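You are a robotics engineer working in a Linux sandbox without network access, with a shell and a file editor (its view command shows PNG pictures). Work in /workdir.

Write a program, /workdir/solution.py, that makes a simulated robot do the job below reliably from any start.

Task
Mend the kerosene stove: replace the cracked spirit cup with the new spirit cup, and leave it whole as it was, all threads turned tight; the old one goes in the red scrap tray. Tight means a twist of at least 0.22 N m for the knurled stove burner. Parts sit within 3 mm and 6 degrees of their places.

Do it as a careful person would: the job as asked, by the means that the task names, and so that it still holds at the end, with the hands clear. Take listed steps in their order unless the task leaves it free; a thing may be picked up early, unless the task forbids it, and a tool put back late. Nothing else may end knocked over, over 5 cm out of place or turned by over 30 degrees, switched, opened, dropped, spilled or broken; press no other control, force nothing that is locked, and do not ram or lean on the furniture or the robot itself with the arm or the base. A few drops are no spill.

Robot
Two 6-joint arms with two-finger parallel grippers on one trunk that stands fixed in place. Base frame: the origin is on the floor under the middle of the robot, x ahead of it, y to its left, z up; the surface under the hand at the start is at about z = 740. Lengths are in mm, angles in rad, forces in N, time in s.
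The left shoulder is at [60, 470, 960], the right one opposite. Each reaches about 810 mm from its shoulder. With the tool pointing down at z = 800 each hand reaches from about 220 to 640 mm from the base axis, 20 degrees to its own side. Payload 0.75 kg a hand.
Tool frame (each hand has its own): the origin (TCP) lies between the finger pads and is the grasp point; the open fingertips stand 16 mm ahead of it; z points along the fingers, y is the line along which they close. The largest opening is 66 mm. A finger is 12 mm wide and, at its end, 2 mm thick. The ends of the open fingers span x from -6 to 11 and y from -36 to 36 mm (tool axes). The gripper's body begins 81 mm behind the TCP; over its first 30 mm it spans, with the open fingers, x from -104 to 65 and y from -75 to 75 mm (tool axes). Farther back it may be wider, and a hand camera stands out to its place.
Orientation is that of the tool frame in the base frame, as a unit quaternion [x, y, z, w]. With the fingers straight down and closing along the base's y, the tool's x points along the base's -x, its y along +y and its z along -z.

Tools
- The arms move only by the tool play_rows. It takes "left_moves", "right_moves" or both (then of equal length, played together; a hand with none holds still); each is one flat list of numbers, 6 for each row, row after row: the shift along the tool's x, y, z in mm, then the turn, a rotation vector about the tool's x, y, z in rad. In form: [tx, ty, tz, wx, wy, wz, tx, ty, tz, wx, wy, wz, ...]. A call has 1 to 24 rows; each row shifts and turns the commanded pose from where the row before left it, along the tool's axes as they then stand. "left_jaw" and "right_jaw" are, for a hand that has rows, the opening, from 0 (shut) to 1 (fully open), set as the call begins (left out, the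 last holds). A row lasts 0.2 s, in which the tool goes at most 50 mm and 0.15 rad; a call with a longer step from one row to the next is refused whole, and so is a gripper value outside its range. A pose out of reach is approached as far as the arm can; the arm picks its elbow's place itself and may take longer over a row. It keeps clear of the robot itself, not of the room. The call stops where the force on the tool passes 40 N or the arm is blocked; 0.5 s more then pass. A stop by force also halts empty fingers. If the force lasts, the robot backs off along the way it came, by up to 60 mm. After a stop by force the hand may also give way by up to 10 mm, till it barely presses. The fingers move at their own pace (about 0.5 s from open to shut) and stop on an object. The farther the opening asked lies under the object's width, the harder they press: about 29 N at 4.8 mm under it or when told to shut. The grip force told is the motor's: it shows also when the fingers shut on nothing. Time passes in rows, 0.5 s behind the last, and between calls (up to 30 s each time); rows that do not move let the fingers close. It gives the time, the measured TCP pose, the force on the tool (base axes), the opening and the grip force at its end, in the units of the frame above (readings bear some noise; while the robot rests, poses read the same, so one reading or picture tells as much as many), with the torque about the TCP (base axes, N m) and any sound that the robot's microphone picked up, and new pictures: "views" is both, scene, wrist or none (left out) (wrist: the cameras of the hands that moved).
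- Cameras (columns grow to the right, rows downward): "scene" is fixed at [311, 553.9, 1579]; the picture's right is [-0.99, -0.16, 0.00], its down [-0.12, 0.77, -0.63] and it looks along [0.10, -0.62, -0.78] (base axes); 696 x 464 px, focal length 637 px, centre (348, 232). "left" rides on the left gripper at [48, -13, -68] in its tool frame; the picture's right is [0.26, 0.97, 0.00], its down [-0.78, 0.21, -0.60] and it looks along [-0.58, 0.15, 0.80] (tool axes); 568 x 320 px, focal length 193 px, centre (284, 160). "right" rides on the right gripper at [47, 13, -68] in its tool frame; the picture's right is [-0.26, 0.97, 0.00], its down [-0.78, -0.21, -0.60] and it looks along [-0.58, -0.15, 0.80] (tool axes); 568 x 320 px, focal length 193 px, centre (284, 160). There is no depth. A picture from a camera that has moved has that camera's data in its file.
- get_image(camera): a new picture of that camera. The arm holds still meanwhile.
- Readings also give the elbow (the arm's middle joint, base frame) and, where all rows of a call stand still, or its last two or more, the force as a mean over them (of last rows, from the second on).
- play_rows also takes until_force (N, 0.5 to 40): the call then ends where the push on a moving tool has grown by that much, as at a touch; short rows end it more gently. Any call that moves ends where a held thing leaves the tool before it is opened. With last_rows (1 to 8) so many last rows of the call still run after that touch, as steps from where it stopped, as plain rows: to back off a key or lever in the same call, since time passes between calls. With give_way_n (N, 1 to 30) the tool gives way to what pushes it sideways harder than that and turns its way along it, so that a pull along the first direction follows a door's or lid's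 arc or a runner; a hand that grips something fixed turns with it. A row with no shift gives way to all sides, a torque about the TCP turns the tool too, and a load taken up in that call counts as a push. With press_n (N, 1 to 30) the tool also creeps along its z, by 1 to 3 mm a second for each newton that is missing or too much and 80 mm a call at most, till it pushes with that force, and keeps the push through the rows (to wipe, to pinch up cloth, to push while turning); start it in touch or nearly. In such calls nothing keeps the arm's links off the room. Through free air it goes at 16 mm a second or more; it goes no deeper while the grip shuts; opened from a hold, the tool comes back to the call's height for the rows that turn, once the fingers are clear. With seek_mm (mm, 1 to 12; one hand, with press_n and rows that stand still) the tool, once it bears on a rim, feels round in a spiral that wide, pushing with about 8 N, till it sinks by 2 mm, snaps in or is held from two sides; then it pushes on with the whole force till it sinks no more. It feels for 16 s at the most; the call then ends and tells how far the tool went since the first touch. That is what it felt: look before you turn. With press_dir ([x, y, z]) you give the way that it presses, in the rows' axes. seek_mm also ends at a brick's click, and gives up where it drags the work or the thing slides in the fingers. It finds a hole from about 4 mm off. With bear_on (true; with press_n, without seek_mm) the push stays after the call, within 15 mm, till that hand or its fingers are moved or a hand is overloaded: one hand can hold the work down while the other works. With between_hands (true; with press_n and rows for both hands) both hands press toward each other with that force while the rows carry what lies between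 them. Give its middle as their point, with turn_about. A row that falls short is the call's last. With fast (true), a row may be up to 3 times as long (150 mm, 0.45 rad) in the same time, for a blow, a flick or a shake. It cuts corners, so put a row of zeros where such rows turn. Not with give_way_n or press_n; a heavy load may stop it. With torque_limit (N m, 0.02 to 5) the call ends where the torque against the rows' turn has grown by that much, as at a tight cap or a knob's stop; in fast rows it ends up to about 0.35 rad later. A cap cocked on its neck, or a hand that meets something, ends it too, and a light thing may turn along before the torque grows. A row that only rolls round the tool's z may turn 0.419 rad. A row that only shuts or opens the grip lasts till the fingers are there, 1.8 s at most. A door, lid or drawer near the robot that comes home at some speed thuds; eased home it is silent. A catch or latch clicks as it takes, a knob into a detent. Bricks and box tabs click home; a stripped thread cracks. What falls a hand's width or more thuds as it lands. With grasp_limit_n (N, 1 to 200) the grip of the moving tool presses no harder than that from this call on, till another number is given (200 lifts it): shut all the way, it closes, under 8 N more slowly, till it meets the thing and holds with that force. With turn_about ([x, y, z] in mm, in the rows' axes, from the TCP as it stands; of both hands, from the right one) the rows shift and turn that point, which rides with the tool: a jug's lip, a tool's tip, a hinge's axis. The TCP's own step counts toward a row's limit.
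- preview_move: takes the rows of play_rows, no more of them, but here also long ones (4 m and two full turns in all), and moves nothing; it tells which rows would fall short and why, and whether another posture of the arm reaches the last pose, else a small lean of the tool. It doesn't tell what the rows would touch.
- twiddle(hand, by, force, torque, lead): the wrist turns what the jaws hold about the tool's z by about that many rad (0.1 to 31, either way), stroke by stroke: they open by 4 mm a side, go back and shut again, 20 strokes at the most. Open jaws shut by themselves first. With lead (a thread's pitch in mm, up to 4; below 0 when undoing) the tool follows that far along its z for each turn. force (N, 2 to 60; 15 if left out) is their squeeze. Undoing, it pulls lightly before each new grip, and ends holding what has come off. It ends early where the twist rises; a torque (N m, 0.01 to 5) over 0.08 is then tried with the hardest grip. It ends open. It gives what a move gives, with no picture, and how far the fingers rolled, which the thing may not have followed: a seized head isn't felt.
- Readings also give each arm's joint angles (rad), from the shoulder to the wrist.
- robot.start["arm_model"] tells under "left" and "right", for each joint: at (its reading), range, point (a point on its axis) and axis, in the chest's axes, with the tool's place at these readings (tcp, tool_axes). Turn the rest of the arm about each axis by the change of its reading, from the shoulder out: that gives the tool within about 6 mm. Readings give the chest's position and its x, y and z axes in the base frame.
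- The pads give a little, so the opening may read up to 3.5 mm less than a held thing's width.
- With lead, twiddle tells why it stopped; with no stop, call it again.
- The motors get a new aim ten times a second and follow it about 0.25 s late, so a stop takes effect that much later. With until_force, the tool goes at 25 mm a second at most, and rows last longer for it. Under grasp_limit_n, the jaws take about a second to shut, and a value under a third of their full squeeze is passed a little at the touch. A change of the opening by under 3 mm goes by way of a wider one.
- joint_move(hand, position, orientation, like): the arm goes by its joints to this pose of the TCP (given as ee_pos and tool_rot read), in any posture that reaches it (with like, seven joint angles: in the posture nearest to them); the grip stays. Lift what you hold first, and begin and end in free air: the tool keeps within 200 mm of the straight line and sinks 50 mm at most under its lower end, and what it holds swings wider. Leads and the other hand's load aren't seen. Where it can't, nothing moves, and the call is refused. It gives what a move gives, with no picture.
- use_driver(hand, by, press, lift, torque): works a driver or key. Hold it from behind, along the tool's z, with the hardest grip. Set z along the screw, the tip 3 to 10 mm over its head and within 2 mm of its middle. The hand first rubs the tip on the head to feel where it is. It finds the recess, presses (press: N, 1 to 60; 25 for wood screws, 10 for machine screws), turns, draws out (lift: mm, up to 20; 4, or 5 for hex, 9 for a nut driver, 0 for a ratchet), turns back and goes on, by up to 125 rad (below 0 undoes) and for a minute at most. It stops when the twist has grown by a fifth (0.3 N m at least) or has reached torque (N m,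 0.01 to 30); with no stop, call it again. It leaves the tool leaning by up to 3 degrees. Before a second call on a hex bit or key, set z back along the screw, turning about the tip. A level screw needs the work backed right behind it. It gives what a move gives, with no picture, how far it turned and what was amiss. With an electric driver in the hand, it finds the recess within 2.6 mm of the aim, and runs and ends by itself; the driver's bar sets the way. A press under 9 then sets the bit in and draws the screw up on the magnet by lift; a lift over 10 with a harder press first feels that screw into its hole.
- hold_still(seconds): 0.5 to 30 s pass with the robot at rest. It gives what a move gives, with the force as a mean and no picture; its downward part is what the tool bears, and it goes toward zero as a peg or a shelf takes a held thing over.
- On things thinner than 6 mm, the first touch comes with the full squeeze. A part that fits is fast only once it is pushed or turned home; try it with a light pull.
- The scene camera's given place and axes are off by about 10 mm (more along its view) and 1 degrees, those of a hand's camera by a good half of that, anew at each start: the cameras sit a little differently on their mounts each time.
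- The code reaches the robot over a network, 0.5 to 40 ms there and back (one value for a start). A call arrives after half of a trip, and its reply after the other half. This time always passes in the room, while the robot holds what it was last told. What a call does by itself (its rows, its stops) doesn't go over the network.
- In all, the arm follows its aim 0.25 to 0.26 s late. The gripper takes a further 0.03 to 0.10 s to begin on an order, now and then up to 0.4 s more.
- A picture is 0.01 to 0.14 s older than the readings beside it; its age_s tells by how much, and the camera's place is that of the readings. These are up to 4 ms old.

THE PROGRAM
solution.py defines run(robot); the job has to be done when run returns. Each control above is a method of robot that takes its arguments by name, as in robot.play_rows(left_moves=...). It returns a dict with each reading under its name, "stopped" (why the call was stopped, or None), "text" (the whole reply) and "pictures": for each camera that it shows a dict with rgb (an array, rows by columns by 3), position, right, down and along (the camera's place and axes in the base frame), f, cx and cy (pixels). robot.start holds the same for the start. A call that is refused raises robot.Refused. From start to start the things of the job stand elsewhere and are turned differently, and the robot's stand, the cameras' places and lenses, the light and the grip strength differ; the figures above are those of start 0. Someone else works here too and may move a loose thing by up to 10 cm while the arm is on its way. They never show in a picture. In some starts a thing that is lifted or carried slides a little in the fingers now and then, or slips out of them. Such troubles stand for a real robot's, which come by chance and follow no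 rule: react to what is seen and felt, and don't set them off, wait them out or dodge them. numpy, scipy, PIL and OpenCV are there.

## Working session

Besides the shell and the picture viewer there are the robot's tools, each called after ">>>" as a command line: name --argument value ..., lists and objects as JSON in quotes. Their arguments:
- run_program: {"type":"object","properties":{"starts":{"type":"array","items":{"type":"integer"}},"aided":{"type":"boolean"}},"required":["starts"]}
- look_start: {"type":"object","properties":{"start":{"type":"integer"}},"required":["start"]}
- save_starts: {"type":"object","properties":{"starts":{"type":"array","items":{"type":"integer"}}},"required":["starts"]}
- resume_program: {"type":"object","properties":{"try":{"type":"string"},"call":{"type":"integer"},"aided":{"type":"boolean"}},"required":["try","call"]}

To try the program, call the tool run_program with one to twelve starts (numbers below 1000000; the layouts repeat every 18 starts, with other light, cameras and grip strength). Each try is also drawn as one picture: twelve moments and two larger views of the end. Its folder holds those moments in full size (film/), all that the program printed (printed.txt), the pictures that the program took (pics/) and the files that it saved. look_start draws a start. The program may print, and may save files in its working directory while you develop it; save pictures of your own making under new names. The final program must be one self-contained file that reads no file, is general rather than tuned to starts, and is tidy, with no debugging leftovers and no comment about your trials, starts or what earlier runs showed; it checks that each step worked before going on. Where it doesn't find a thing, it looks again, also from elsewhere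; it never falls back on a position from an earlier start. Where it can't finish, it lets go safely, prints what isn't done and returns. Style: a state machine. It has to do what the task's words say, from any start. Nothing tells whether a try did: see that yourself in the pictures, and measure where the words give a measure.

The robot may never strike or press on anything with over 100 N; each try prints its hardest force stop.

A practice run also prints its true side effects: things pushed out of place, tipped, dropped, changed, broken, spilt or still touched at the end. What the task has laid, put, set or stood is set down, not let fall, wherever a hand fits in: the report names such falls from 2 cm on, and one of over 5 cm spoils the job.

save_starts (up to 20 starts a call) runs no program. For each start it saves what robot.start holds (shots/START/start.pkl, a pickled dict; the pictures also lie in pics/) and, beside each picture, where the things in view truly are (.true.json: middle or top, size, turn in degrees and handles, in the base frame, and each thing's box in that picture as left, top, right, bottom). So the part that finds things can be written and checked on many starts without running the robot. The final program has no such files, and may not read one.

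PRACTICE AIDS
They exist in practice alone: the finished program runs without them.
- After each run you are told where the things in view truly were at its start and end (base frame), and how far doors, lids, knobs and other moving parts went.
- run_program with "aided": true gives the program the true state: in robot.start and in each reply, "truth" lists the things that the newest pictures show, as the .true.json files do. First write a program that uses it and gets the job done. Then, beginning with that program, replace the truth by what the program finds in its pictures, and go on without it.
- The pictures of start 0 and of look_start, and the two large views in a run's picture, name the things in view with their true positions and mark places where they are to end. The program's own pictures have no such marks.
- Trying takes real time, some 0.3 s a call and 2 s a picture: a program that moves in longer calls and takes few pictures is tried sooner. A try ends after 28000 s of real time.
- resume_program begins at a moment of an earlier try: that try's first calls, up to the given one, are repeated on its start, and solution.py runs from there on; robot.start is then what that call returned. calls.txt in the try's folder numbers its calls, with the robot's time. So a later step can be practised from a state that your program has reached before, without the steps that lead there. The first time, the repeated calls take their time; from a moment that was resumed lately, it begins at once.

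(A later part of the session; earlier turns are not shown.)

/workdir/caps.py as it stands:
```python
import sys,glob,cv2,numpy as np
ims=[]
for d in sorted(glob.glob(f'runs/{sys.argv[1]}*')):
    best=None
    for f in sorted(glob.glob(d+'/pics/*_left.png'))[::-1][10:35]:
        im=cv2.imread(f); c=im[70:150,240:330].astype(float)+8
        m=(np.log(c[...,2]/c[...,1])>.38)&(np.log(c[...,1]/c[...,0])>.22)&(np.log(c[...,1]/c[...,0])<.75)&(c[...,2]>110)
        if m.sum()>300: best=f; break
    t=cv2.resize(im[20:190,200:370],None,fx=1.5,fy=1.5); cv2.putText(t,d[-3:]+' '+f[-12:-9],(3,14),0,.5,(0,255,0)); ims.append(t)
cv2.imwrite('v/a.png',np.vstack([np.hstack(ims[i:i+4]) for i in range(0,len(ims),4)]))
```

View /workdir/v/a.png

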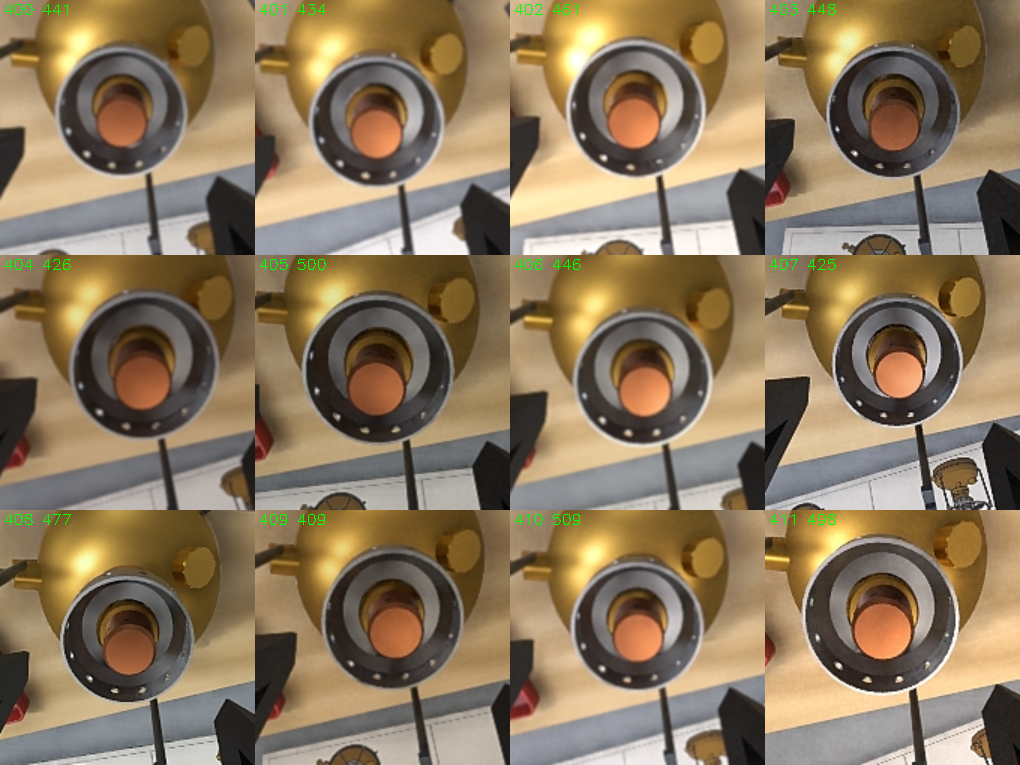

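View /workdir/runs/036_start410/film.png

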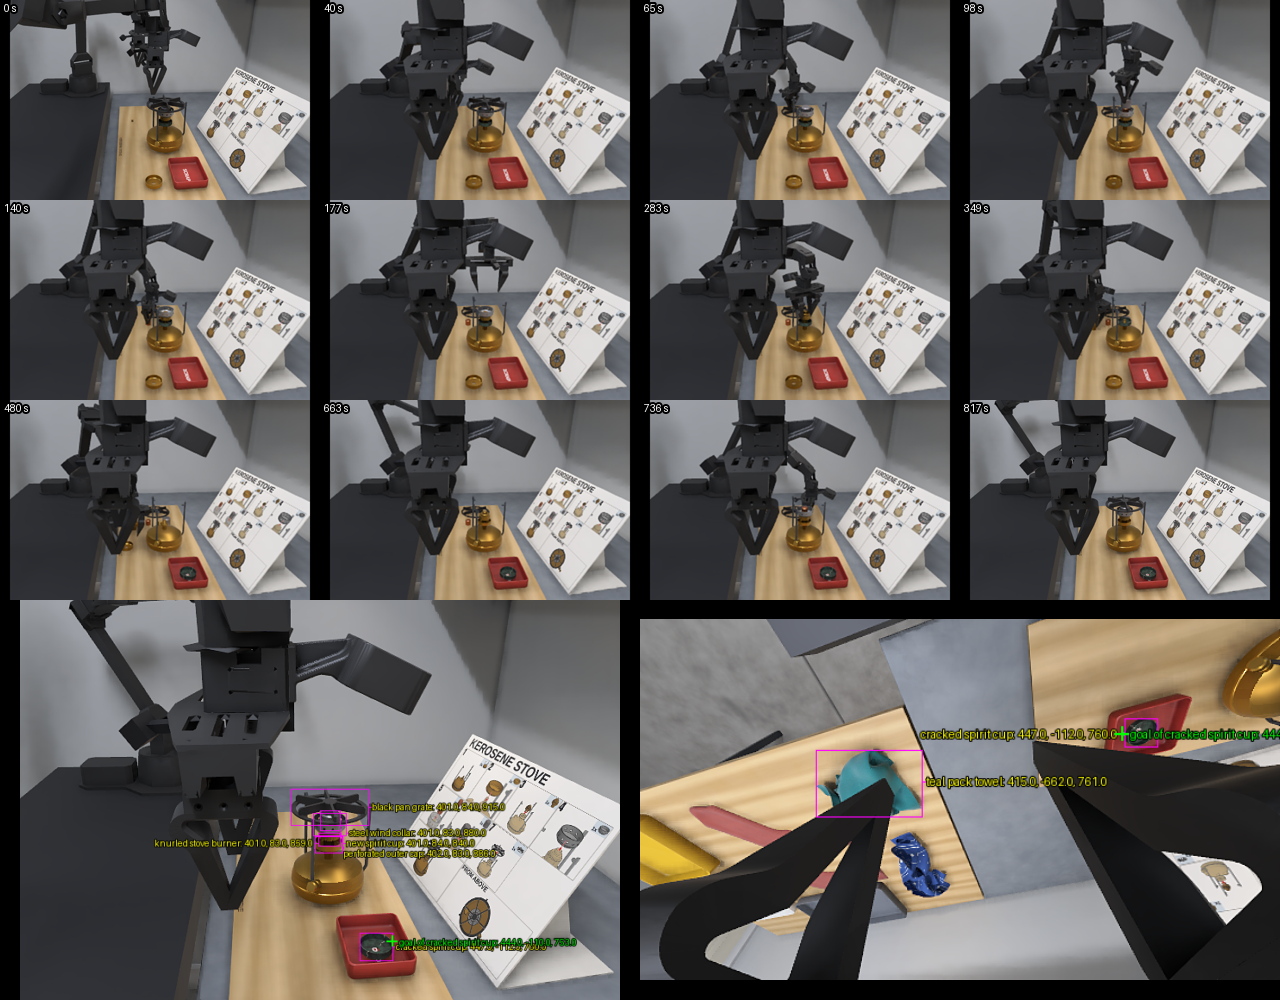

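>>> run_program --starts '[412,413,414,415,416,417,418,419,420,421,422,423]'

```text
start 412: the program ran to its end; ended at 764 s after 482 calls; force stops 0; side effects: none; picture: runs/037_start412/film.png
truly, at the start (base frame, mm): new spirit cup middle [366.0, -41.0, 756.0], turned -177.0 degrees; steel wind collar middle [454.0, 180.0, 880.0], turned -90.0 degrees; perforated outer cap middle [454.0, 180.0, 886.0], turned -90.0 degrees; black pan grate middle [454.0, 180.0, 915.0], turned -90.0 degrees; knurled stove burner middle [454.0, 180.0, 859.0], turned -90.0 degrees; cracked spirit cup middle [454.0, 180.0, 840.0], turned -90.0 degrees; kero scrap top [494.0, -10.0, 753.0], turned -90.0 degrees; brass stove tank middle [458.0, 168.0, 833.0], turned -90.0 degrees; red scrap tray middle [494.0, -10.0, 763.0], turned -90.0 degrees; kerosene stove board middle [429.0, 180.0, 750.0], turned -90.0 degrees
truly, at the end (base frame, mm): new spirit cup middle [449.0, 184.0, 840.0], turned -177.0 degrees; steel wind collar middle [450.0, 185.0, 880.0], turned -87.0 degrees; perforated outer cap middle [450.0, 185.0, 886.0], turned -85.0 degrees; black pan grate middle [450.0, 185.0, 915.0], turned -90.0 degrees; knurled stove burner middle [449.0, 185.0, 859.0], turned 132.0 degrees; cracked spirit cup middle [495.0, -5.0, 760.0], turned -13.0 degrees; kero scrap top [494.0, -10.0, 753.0], turned -90.0 degrees; teal pack towel middle [465.0, -562.0, 761.0], its own corners [[561.0, -481.0, 741.0], [536.0, -555.0, 741.0], [425.0, -664.0, 758.0], [482.0, -491.0, 747.0]], 22% lying open; brass stove tank middle [454.0, 173.0, 833.0], turned -90.0 degrees; kerosene stove board middle [429.0, 180.0, 750.0], turned -90.0 degrees
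Trouble in pick_up: something keeps the right hand from its place
Trouble in fit: the burner doesn't go down on its seat
The burner is tight with 0.39 N m.
The stove is mended and the cracked cup lies in the tray.

start 413: the program ran to its end; ended at 724 s after 473 calls; force stops 0; side effects: none; picture: runs/037_start413/film.png
truly, at the start (base frame, mm): new spirit cup middle [333.0, 118.0, 756.0], turned 62.0 degrees; steel wind collar middle [454.0, 130.0, 880.0], turned -90.0 degrees; perforated outer cap middle [454.0, 130.0, 886.0], turned -90.0 degrees; black pan grate middle [454.0, 130.0, 915.0], turned -90.0 degrees; knurled stove burner middle [454.0, 130.0, 859.0], turned -90.0 degrees; cracked spirit cup middle [454.0, 130.0, 840.0], turned -90.0 degrees; kero scrap top [443.0, -46.0, 753.0], turned -109.0 degrees; brass stove tank middle [458.0, 118.0, 833.0], turned -90.0 degrees; kerosene stove board middle [429.0, 130.0, 750.0], turned -90.0 degrees; red scrap tray middle [443.0, -46.0, 763.0], turned -109.0 degrees; kerosene stove leaflet middle [720.0, 100.0, 873.0], turned -85.0 degrees
truly, at the end (base frame, mm): new spirit cup middle [448.0, 136.0, 840.0], turned 170.0 degrees; steel wind collar middle [448.0, 136.0, 880.0], turned -88.0 degrees; perforated outer cap middle [448.0, 137.0, 886.0], turned -81.0 degrees; black pan grate middle [448.0, 136.0, 915.0], turned -90.0 degrees; knurled stove burner middle [448.0, 136.0, 859.0], turned 146.0 degrees; cracked spirit cup middle [446.0, -44.0, 760.0], turned -73.0 degrees; kero scrap top [443.0, -46.0, 753.0], turned -109.0 degrees; teal pack towel middle [465.0, -612.0, 761.0], its own corners [[561.0, -531.0, 741.0], [536.0, -605.0, 741.0], [425.0, -714.0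, 758.0], [482.0, -541.0, 747.0]], 22% lying open
The burner is tight with 0.38 N m.
The stove is mended and the cracked cup lies in the tray.

start 414: the program ran to its end; ended at 800 s after 494 calls; force stops 0; side effects: none; picture: runs/037_start414/film.png
truly, at the start (base frame, mm): new spirit cup middle [343.0, -71.0, 756.0], turned -125.0 degrees; steel wind collar middle [404.0, 130.0, 880.0], turned -90.0 degrees; perforated outer cap middle [404.0, 130.0, 886.0], turned -90.0 degrees; black pan grate middle [404.0, 130.0, 915.0], turned -90.0 degrees; knurled stove burner middle [404.0, 130.0, 859.0], turned -90.0 degrees; cracked spirit cup middle [404.0, 130.0, 840.0], turned -90.0 degrees; kero scrap top [444.0, -60.0, 753.0], turned -90.0 degrees; brass stove tank middle [408.0, 118.0, 833.0], turned -90.0 degrees; kerosene stove board middle [379.0, 130.0, 750.0], turned -90.0 degrees; red scrap tray middle [444.0, -60.0, 763.0], turned -90.0 degrees; kerosene stove leaflet middle [699.0, 24.0, 873.0], turned -100.0 degrees
truly, at the end (base frame, mm): new spirit cup middle [402.0, 131.0, 840.0], turned -137.0 degrees; steel wind collar middle [401.0, 132.0, 880.0], turned -90.0 degrees; perforated outer cap middle [402.0, 131.0, 886.0], turned -75.0 degrees; black pan grate middle [402.0, 130.0, 915.0], turned -91.0 degrees; knurled stove burner middle [402.0, 131.0, 859.0], turned 153.0 degrees; cracked spirit cup middle [445.0, -63.0, 760.0], turned -58.0 degrees; kero scrap top [444.0, -60.0, 753.0], turned -90.0 degrees; teal pack towel middle [415.0, -612.0, 761.0], its own corners [[511.0, -531.0, 741.0], [486.0, -605.0, 741.0], [375.0, -714.0, 758.0], [432.0, -541.0, 747.0]], 22% lying open
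Trouble in put_aside: stopped in row 4 (left hand): the held thing left the tool; the commanded pose is now the measured one
The burner is tight with 0.37 N m.
The stove is mended and the cracked cup lies in the tray.

start 415: the program ran to its end; ended at 654 s after 414 calls; force stops 0; side effects: none; picture: runs/037_start415/film.png
truly, at the start (base frame, mm): new spirit cup middle [316.0, 118.0, 756.0], turned 47.0 degrees; steel wind collar middle [454.0, 230.0, 880.0], turned -90.0 degrees; perforated outer cap middle [454.0, 230.0, 886.0], turned -90.0 degrees; black pan grate middle [454.0, 230.0, 915.0], turned -90.0 degrees; knurled stove burner middle [454.0, 230.0, 859.0], turned -90.0 degrees; cracked spirit cup middle [454.0, 230.0, 840.0], turned -90.0 degrees; kero scrap top [447.0, 47.0, 753.0], turned 86.0 degrees; teal pack towel middle [465.0, -512.0, 761.0], its own corners [[561.0, -431.0, 741.0], [536.0, -505.0, 741.0], [425.0, -614.0, 758.0], [482.0, -441.0, 747.0]], 22% lying open; brass stove tank middle [459.0, 218.0, 833.0], turned -90.0 degrees; kerosene stove board middle [429.0, 230.0, 750.0], turned -90.0 degrees
truly, at the end (base frame, mm): new spirit cup middle [447.0, 234.0, 840.0], turned 56.0 degrees; steel wind collar middle [446.0, 235.0, 880.0], turned -90.0 degrees; perforated outer cap middle [446.0, 235.0, 886.0], turned -81.0 degrees; black pan grate middle [447.0, 236.0, 915.0], turned -91.0 degrees; knurled stove burner middle [446.0, 234.0, 859.0], turned 152.0 degrees; cracked spirit cup middle [447.0, 47.0, 760.0], turned -90.0 degrees; kero scrap top [447.0, 47.0, 753.0], turned 86.0 degrees; teal pack towel middle [465.0, -512.0, 761.0], its own corners [[561.0, -431.0, 741.0], [536.0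, -505.0, 741.0], [425.0, -614.0, 758.0], [482.0, -441.0, 747.0]], 22% lying open; brass stove tank middle [450.0, 222.0, 833.0], turned -91.0 degrees; kerosene stove board middle [429.0, 230.0, 750.0], turned -90.0 degrees
The burner is tight with 0.38 N m.
The stove is mended and the cracked cup lies in the tray.

start 416: the program ran to its end; ended at 802 s after 534 calls; force stops 0; side effects: none; picture: runs/037_start416/film.png
truly, at the start (base frame, mm): new spirit cup middle [318.0, -124.0, 756.0], turned -145.0 degrees; steel wind collar middle [454.0, 80.0, 880.0], turned -90.0 degrees; perforated outer cap middle [454.0, 80.0, 886.0], turned -90.0 degrees; black pan grate middle [454.0, 80.0, 915.0], turned -90.0 degrees; cracked spirit cup middle [454.0, 80.0, 840.0], turned -90.0 degrees; kero scrap top [494.0, -110.0, 753.0], turned -90.0 degrees; brass stove tank middle [459.0, 68.0, 833.0], turned -90.0 degrees; kerosene stove board middle [429.0, 80.0, 750.0], turned -90.0 degrees; red scrap tray middle [494.0, -110.0, 763.0], turned -90.0 degrees
truly, at the end (base frame, mm): new spirit cup middle [451.0, 84.0, 840.0], turned -76.0 degrees; steel wind collar middle [451.0, 84.0, 880.0], turned -90.0 degrees; perforated outer cap middle [451.0, 84.0, 886.0], turned -90.0 degrees; black pan grate middle [452.0, 85.0, 915.0], turned -91.0 degrees; knurled stove burner middle [451.0, 85.0, 859.0], turned 140.0 degrees; cracked spirit cup middle [496.0, -105.0, 760.0], turned -59.0 degrees; kero scrap top [494.0, -110.0, 753.0], turned -90.0 degrees; teal pack towel middle [465.0, -662.0, 761.0], its own corners [[561.0, -581.0, 741.0], [536.0, -655.0, 741.0], [425.0, -764.0, 758.0], [482.0, -591.0, 747.0]], 22% lying open
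The burner is tight with 0.40 N m.
The stove is mended and the cracked cup lies in the tray.

start 417: the program ran to its end; ended at 689 s after 462 calls; force stops 0; side effects: none; picture: runs/037_start417/film.png
truly, at the start (base frame, mm): new spirit cup middle [302.0, -50.0, 756.0], turned -7.0 degrees; steel wind collar middle [454.0, 180.0, 880.0], turned -90.0 degrees; perforated outer cap middle [454.0, 180.0, 886.0], turned -90.0 degrees; black pan grate middle [454.0, 180.0, 915.0], turned -90.0 degrees; knurled stove burner middle [454.0, 180.0, 859.0], turned -90.0 degrees; cracked spirit cup middle [454.0, 180.0, 840.0], turned -90.0 degrees; kero scrap top [494.0, -10.0, 753.0], turned -90.0 degrees; brass stove tank middle [459.0, 168.0, 833.0], turned -90.0 degrees; kerosene stove board middle [429.0, 180.0, 750.0], turned -90.0 degrees; red scrap tray middle [494.0, -10.0, 763.0], turned -90.0 degrees
truly, at the end (base frame, mm): new spirit cup middle [450.0, 183.0, 840.0], turned -8.0 degrees; steel wind collar middle [451.0, 183.0, 880.0], turned -86.0 degrees; perforated outer cap middle [451.0, 183.0, 886.0], turned -87.0 degrees; black pan grate middle [451.0, 183.0, 915.0], turned -91.0 degrees; knurled stove burner middle [450.0, 183.0, 859.0], turned 141.0 degrees; cracked spirit cup middle [496.0, -11.0, 760.0], turned -74.0 degrees; kero scrap top [494.0, -10.0, 753.0], turned -90.0 degrees; teal pack towel middle [465.0, -562.0, 761.0], its own corners [[561.0, -481.0, 741.0], [536.0, -555.0, 741.0], [425.0, -664.0, 758.0], [482.0, -491.0, 747.0]], 22% lying open; brass stove tank middle [455.0, 171.0, 833.0], turned -91.0 degrees; kerosene stove board middle [429.0, 180.0, 750.0], turned -90.0 degrees
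The burner is tight with 0.36 N m.
The stove is mended and the cracked cup lies in the tray.

start 418: the program ran to its end; ended at 678 s after 427 calls; force stops 0; side effects: none; picture: runs/037_start418/film.png
truly, at the start (base frame, mm): new spirit cup middle [287.0, 98.0, 756.0], turned -99.0 degrees; steel wind collar middle [404.0, 130.0, 880.0], turned -90.0 degrees; perforated outer cap middle [404.0, 130.0, 886.0], turned -90.0 degrees; black pan grate middle [404.0, 130.0, 915.0], turned -90.0 degrees; knurled stove burner middle [404.0, 130.0, 859.0], turned -90.0 degrees; cracked spirit cup middle [404.0, 130.0, 840.0], turned -90.0 degrees; kero scrap top [360.0, -69.0, 753.0], turned 76.0 degrees; red scrap tray middle [360.0, -69.0, 763.0], turned 76.0 degrees; brass stove tank middle [409.0, 118.0, 833.0], turned -90.0 degrees; kerosene stove board middle [379.0, 130.0, 750.0], turned -90.0 degrees; kerosene stove leaflet middle [676.0, 77.0, 873.0], turned -92.0 degrees
truly, at the end (base frame, mm): new spirit cup middle [401.0, 136.0, 840.0], turned -12.0 degrees; steel wind collar middle [401.0, 135.0, 880.0], turned -87.0 degrees; perforated outer cap middle [401.0, 135.0, 886.0], turned -80.0 degrees; black pan grate middle [400.0, 135.0, 915.0], turned -90.0 degrees; knurled stove burner middle [400.0, 136.0, 859.0], turned 158.0 degrees; cracked spirit cup middle [362.0, -70.0, 760.0], turned -102.0 degrees; kero scrap top [360.0, -69.0, 753.0], turned 76.0 degrees; teal pack towel middle [415.0, -612.0, 761.0], its own corners [[511.0, -531.0, 741.0], [486.0, -605.0, 741.0], [375.0, -714.0, 758.0], [432.0, -541.0, 747.0]], 22% lying open; brass stove tank middle [405.0, 124.0, 833.0], turned -91.0 degrees
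The burner is tight with 0.37 N m.
The stove is mended and the cracked cup lies in the tray.

start 419: the program ran to its end; ended at 702 s after 467 calls; force stops 0; side effects: none; picture: runs/037_start419/film.png
truly, at the start (base frame, mm): new spirit cup middle [283.0, 4.0, 756.0], turned -109.0 degrees; steel wind collar middle [404.0, 230.0, 880.0], turned -90.0 degrees; perforated outer cap middle [404.0, 230.0, 886.0], turned -90.0 degrees; black pan grate middle [404.0, 230.0, 915.0], turned -90.0 degrees; knurled stove burner middle [404.0, 230.0, 859.0], turned -90.0 degrees; cracked spirit cup middle [404.0, 230.0, 840.0], turned -90.0 degrees; kero scrap top [408.0, 64.0, 753.0], turned 7.0 degrees; teal pack towel middle [415.0, -512.0, 761.0], its own corners [[511.0, -431.0, 741.0], [486.0, -505.0, 741.0], [375.0, -614.0, 758.0], [432.0, -441.0, 747.0]], 22% lying open; brass stove tank middle [409.0, 218.0, 833.0], turned -90.0 degrees; kerosene stove board middle [379.0, 230.0, 750.0], turned -90.0 degrees; kerosene stove leaflet middle [677.0, 212.0, 873.0], turned -79.0 degrees; blue bandana middle [720.0, -518.0, 765.0], its own corners [[776.0, -478.0, 777.0], [863.0, -493.0, 748.0], [607.0, -496.0, 831.0], [591.0, -555.0, 740.0]], 21% lying open; red hiking sock middle [481.0, -798.0, 743.0], its own corners (two of the hem, then the upper outer ends) [[349.0, -937.0, 746.0], [560.0, -840.0, 741.0], [570.0, -616.0, 742.0], [489.0, -616.0, 745.0]], the middle of its top edge [460.0, -812.0, 742.0], 100% lying open
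truly, at the end (base frame, mm): new spirit cup middle [398.0, 235.0, 840.0], turned -109.0 degrees; steel wind collar middle [399.0, 235.0, 880.0], turned -88.0 degrees; perforated outer cap middle [400.0, 235.0, 886.0], turned -89.0 degrees; black pan grate middle [400.0, 235.0, 915.0], turned -90.0 degrees; knurled stove burner middle [399.0, 235.0, 859.0], turned 157.0 degrees; cracked spirit cup middle [408.0, 64.0, 760.0], turned -149.0 degrees; kero scrap top [408.0, 64.0, 753.0], turned 7.0 degrees; teal pack towel middle [415.0, -512.0, 761.0], its own corners [[511.0, -431.0, 741.0], [486.0, -505.0, 741.0], [375.0, -614.0, 758.0], [432.0, -441.0, 747.0]], 22% lying open; brass stove tank middle [403.0, 223.0, 833.0], turned -90.0 degrees; kerosene stove board middle [379.0, 230.0, 750.0], turned -90.0 degrees
The burner is tight with 0.36 N m.
The stove is mended and the cracked cup lies in the tray.

start 420: the program ran to its end; ended at 744 s after 500 calls; force stops 0; side effects: none; picture: runs/037_start420/film.png
truly, at the start (base frame, mm): new spirit cup middle [321.0, -3.0, 756.0], turned -10.0 degrees; steel wind collar middle [454.0, 80.0, 880.0], turned -90.0 degrees; perforated outer cap middle [454.0, 80.0, 886.0], turned -90.0 degrees; black pan grate middle [454.0, 80.0, 915.0], turned -90.0 degrees; knurled stove burner middle [454.0, 80.0, 859.0], turned -90.0 degrees; cracked spirit cup middle [454.0, 80.0, 840.0], turned -90.0 degrees; kero scrap top [457.0, -90.0, 753.0], turned 95.0 degrees; brass stove tank middle [459.0, 68.0, 833.0], turned -90.0 degrees; red scrap tray middle [457.0, -90.0, 763.0], turned 95.0 degrees; kerosene stove board middle [429.0, 80.0, 750.0], turned -90.0 degrees
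truly, at the end (base frame, mm): new spirit cup middle [451.0, 84.0, 840.0], turned 31.0 degrees; steel wind collar middle [451.0, 84.0, 880.0], turned -86.0 degrees; perforated outer cap middle [451.0, 84.0, 886.0], turned -88.0 degrees; black pan grate middle [452.0, 83.0, 915.0], turned -91.0 degrees; knurled stove burner middle [451.0, 84.0, 859.0], turned 156.0 degrees; cracked spirit cup middle [461.0, -87.0, 760.0], turned -60.0 degrees; kero scrap top [457.0, -90.0, 753.0], turned 95.0 degrees; teal pack towel middle [465.0, -662.0, 761.0], its own corners [[561.0, -581.0, 741.0], [536.0, -655.0, 741.0], [425.0, -764.0, 758.0], [482.0, -591.0, 747.0]], 22% lying open
The burner is tight with 0.39 N m.
The stove is mended and the cracked cup lies in the tray.

start 421: the program ran to its end; ended at 792 s after 508 calls; force stops 0; side effects: none; picture: runs/037_start421/film.png
truly, at the start (base frame, mm): new spirit cup middle [398.0, -14.0, 756.0], turned -115.0 degrees; steel wind collar middle [454.0, 130.0, 880.0], turned -90.0 degrees; perforated outer cap middle [454.0, 130.0, 886.0], turned -90.0 degrees; black pan grate middle [454.0, 130.0, 915.0], turned -90.0 degrees; knurled stove burner middle [454.0, 130.0, 859.0], turned -90.0 degrees; cracked spirit cup middle [454.0, 130.0, 840.0], turned -90.0 degrees; kero scrap top [494.0, -60.0, 753.0], turned -90.0 degrees; brass stove tank middle [458.0, 118.0, 833.0], turned -90.0 degrees; red scrap tray middle [494.0, -60.0, 763.0], turned -90.0 degrees; kerosene stove board middle [429.0, 130.0, 750.0], turned -90.0 degrees
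truly, at the end (base frame, mm): new spirit cup middle [449.0, 134.0, 840.0], turned 13.0 degrees; steel wind collar middle [450.0, 133.0, 880.0], turned -87.0 degrees; perforated outer cap middle [450.0, 133.0, 886.0], turned -81.0 degrees; black pan grate middle [451.0, 133.0, 915.0], turned -91.0 degrees; knurled stove burner middle [450.0, 134.0, 859.0], turned 142.0 degrees; cracked spirit cup middle [492.0, -65.0, 760.0], turned -16.0 degrees; kero scrap top [494.0, -60.0, 753.0], turned -90.0 degrees; teal pack towel middle [465.0, -612.0, 761.0], its own corners [[561.0, -531.0, 741.0], [536.0, -605.0, 741.0], [425.0, -714.0, 758.0], [482.0, -541.0, 747.0]], 22% lying open
The burner is tight with 0.39 N m.
The stove is mended and the cracked cup lies in the tray.

start 422: the program ran to its end; ended at 737 s after 492 calls; force stops 0; side effects: none; picture: runs/037_start422/film.png
truly, at the start (base frame, mm): new spirit cup middle [375.0, 24.0, 756.0], turned -53.0 degrees; steel wind collar middle [454.0, 230.0, 880.0], turned -90.0 degrees; perforated outer cap middle [454.0, 230.0, 886.0], turned -90.0 degrees; black pan grate middle [454.0, 230.0, 915.0], turned -90.0 degrees; knurled stove burner middle [454.0, 230.0, 859.0], turned -90.0 degrees; cracked spirit cup middle [454.0, 230.0, 840.0], turned -90.0 degrees; kero scrap top [494.0, 40.0, 753.0], turned -90.0 degrees; red scrap tray middle [494.0, 40.0, 763.0], turned -90.0 degrees; brass stove tank middle [459.0, 218.0, 833.0], turned -90.0 degrees; kerosene stove board middle [429.0, 230.0, 750.0], turned -90.0 degrees
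truly, at the end (base frame, mm): new spirit cup middle [448.0, 233.0, 840.0], turned -55.0 degrees; steel wind collar middle [449.0, 232.0, 880.0], turned -86.0 degrees; perforated outer cap middle [448.0, 232.0, 886.0], turned -90.0 degrees; black pan grate middle [449.0, 232.0, 915.0], turned -90.0 degrees; knurled stove burner middle [448.0, 233.0, 859.0], turned 157.0 degrees; cracked spirit cup middle [486.0, 50.0, 760.0], turned -103.0 degrees; kero scrap top [493.0, 39.0, 753.0], turned -90.0 degrees; teal pack towel middle [465.0, -512.0, 761.0], its own corners [[561.0, -431.0, 741.0], [536.0, -505.0, 741.0], [425.0, -614.0, 758.0], [482.0, -441.0, 747.0]], 22% lying open; brass stove tank middle [453.0, 221.0, 833.0], turned -90.0 degrees; kerosene stove board middle [429.0, 230.0, 750.0], turned -90.0 degrees
Trouble in fit: something keeps the left hand from its place
The burner is tight with 0.39 N m.
The stove is mended and the cracked cup lies in the tray.

start 423: the program ran to its end; ended at 860 s after 551 calls; force stops 0; side effects: none; picture: runs/037_start423/film.png
truly, at the start (base frame, mm): new spirit cup middle [354.0, -60.0, 756.0], turned -117.0 degrees; steel wind collar middle [454.0, 130.0, 880.0], turned -90.0 degrees; perforated outer cap middle [454.0, 130.0, 886.0], turned -90.0 degrees; black pan grate middle [454.0, 130.0, 915.0], turned -90.0 degrees; knurled stove burner middle [454.0, 130.0, 859.0], turned -90.0 degrees; cracked spirit cup middle [454.0, 130.0, 840.0], turned -90.0 degrees; kero scrap top [494.0, -60.0, 753.0], turned -90.0 degrees; brass stove tank middle [458.0, 118.0, 833.0], turned -90.0 degrees; kerosene stove board middle [429.0, 130.0, 750.0], turned -90.0 degrees; red scrap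 tray middle [494.0, -60.0, 763.0], turned -90.0 degrees
truly, at the end (base frame, mm): new spirit cup middle [450.0, 133.0, 840.0], turned -65.0 degrees; steel wind collar middle [448.0, 133.0, 880.0], turned -86.0 degrees; perforated outer cap middle [448.0, 134.0, 886.0], turned -88.0 degrees; black pan grate middle [449.0, 132.0, 915.0], turned -90.0 degrees; knurled stove burner middle [449.0, 133.0, 859.0], turned 158.0 degrees; cracked spirit cup middle [498.0, -62.0, 760.0], turned -173.0 degrees; kero scrap top [494.0, -60.0, 753.0], turned -90.0 degrees; teal pack towel middle [465.0, -612.0, 761.0], its own corners [[561.0, -531.0, 741.0], [536.0, -605.0, 741.0], [425.0, -714.0, 758.0], [482.0, -541.0, 747.0]], 22% lying open
Trouble in fit: stopped in row 8 (left hand): the held thing left the tool; the commanded pose is now the measured one
The burner is tight with 0.37 N m.
The stove is mended and the cracked cup lies in the tray.
```

```bash
cd /workdir && python3 caps.py 037 && cmp solution.py solution_036.py && echo unchanged && grep -n -i -E "open\(|pickle|import |truth|debug|todo|trial|start[0-9 ]*[0-9]" solution.py; grep -n "#" solution.py | cut -c1-150; wc -l solution.py
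```

```text
unchanged
22:import copy
23:import itertools
25:import cv2
26:import numpy as np
27:from scipy.spatial.transform import Rotation
35:# ---------------------------------------------------------------- poses
115:# ---------------------------------------------------------------- shapes
205:# Points that a hand has to miss, in the board's frame: the peg on it and the leaflet that stands behind it.
303:# Inside its rim, a cap's open end shows less than this share of the rim's brightness.
306:# A tint is the way in which the colour changes across an edge. A paint bounds log(R/G), log(G/B) and G.
313:# ---------------------------------------------------------------- pictures
535:# ---------------------------------------------------------------- arms
547:# An arm's errors: joint zeros, a shift of the whole arm, the camera's mount, and the sag of shoulder and elbow.
551:# Friction lets a joint rest anywhere within PLAY of its command plus a droop (rad).
785:# ---------------------------------------------------------------- survey
958:# ---------------------------------------------------------------- the bench
1285:# ---------------------------------------------------------------- skills
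1287:# The share of a thing's edges that has to match: at an unexpected place, over three views, where expected, from afar.
1491:# ---------------------------------------------------------------- states
1800 solution.py
```

View /workdir/v/a.png

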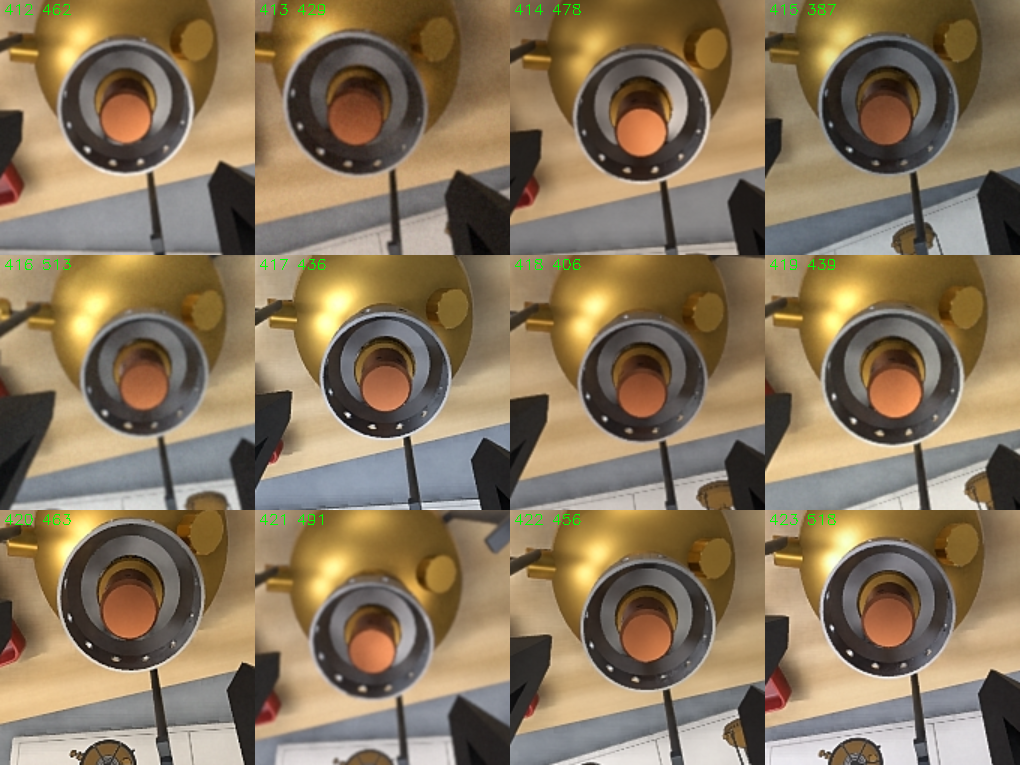

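View /workdir/runs/037_start423/film.png

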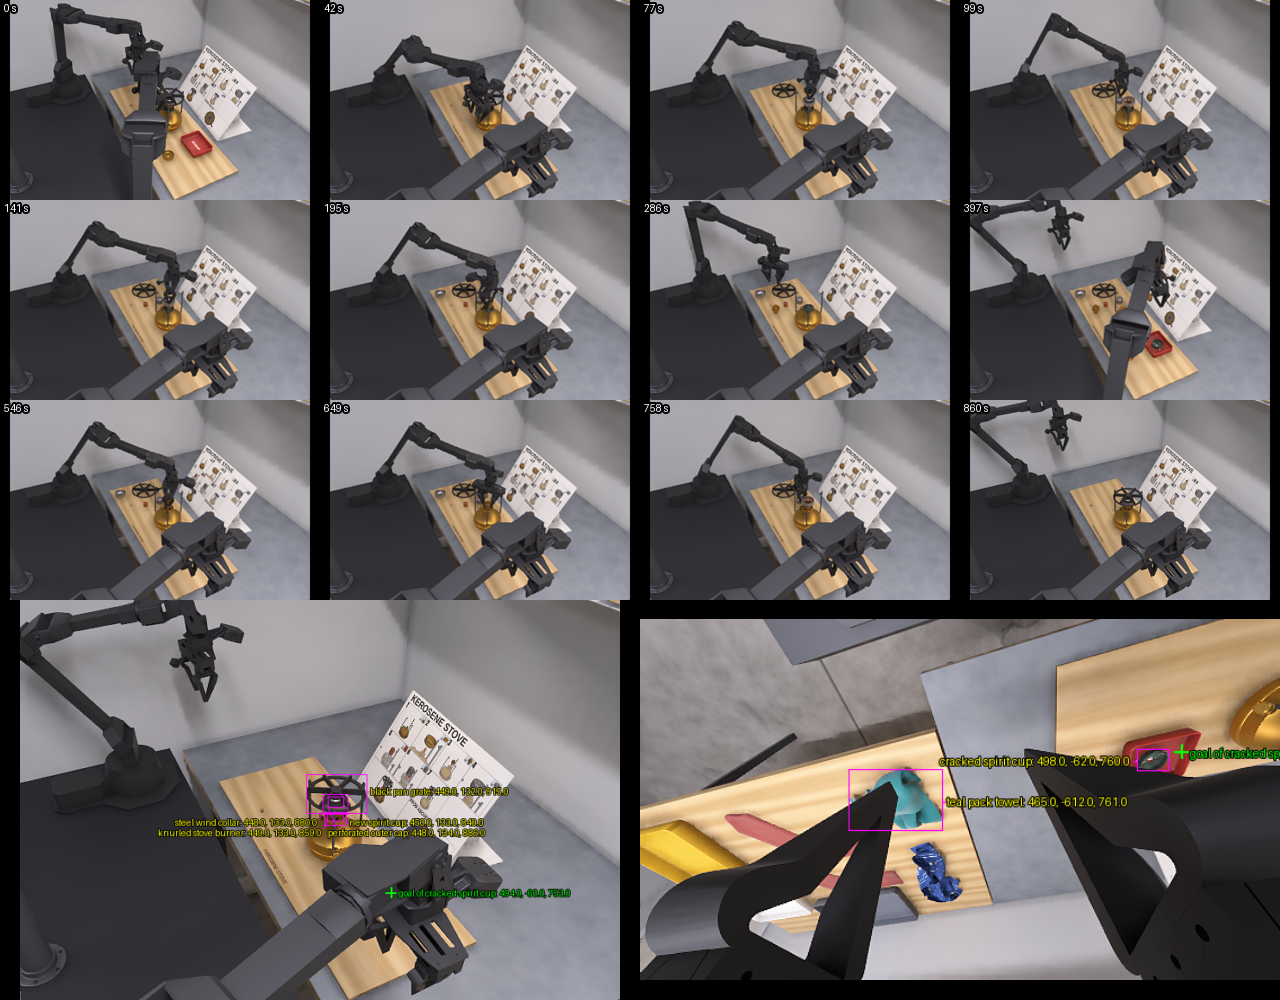

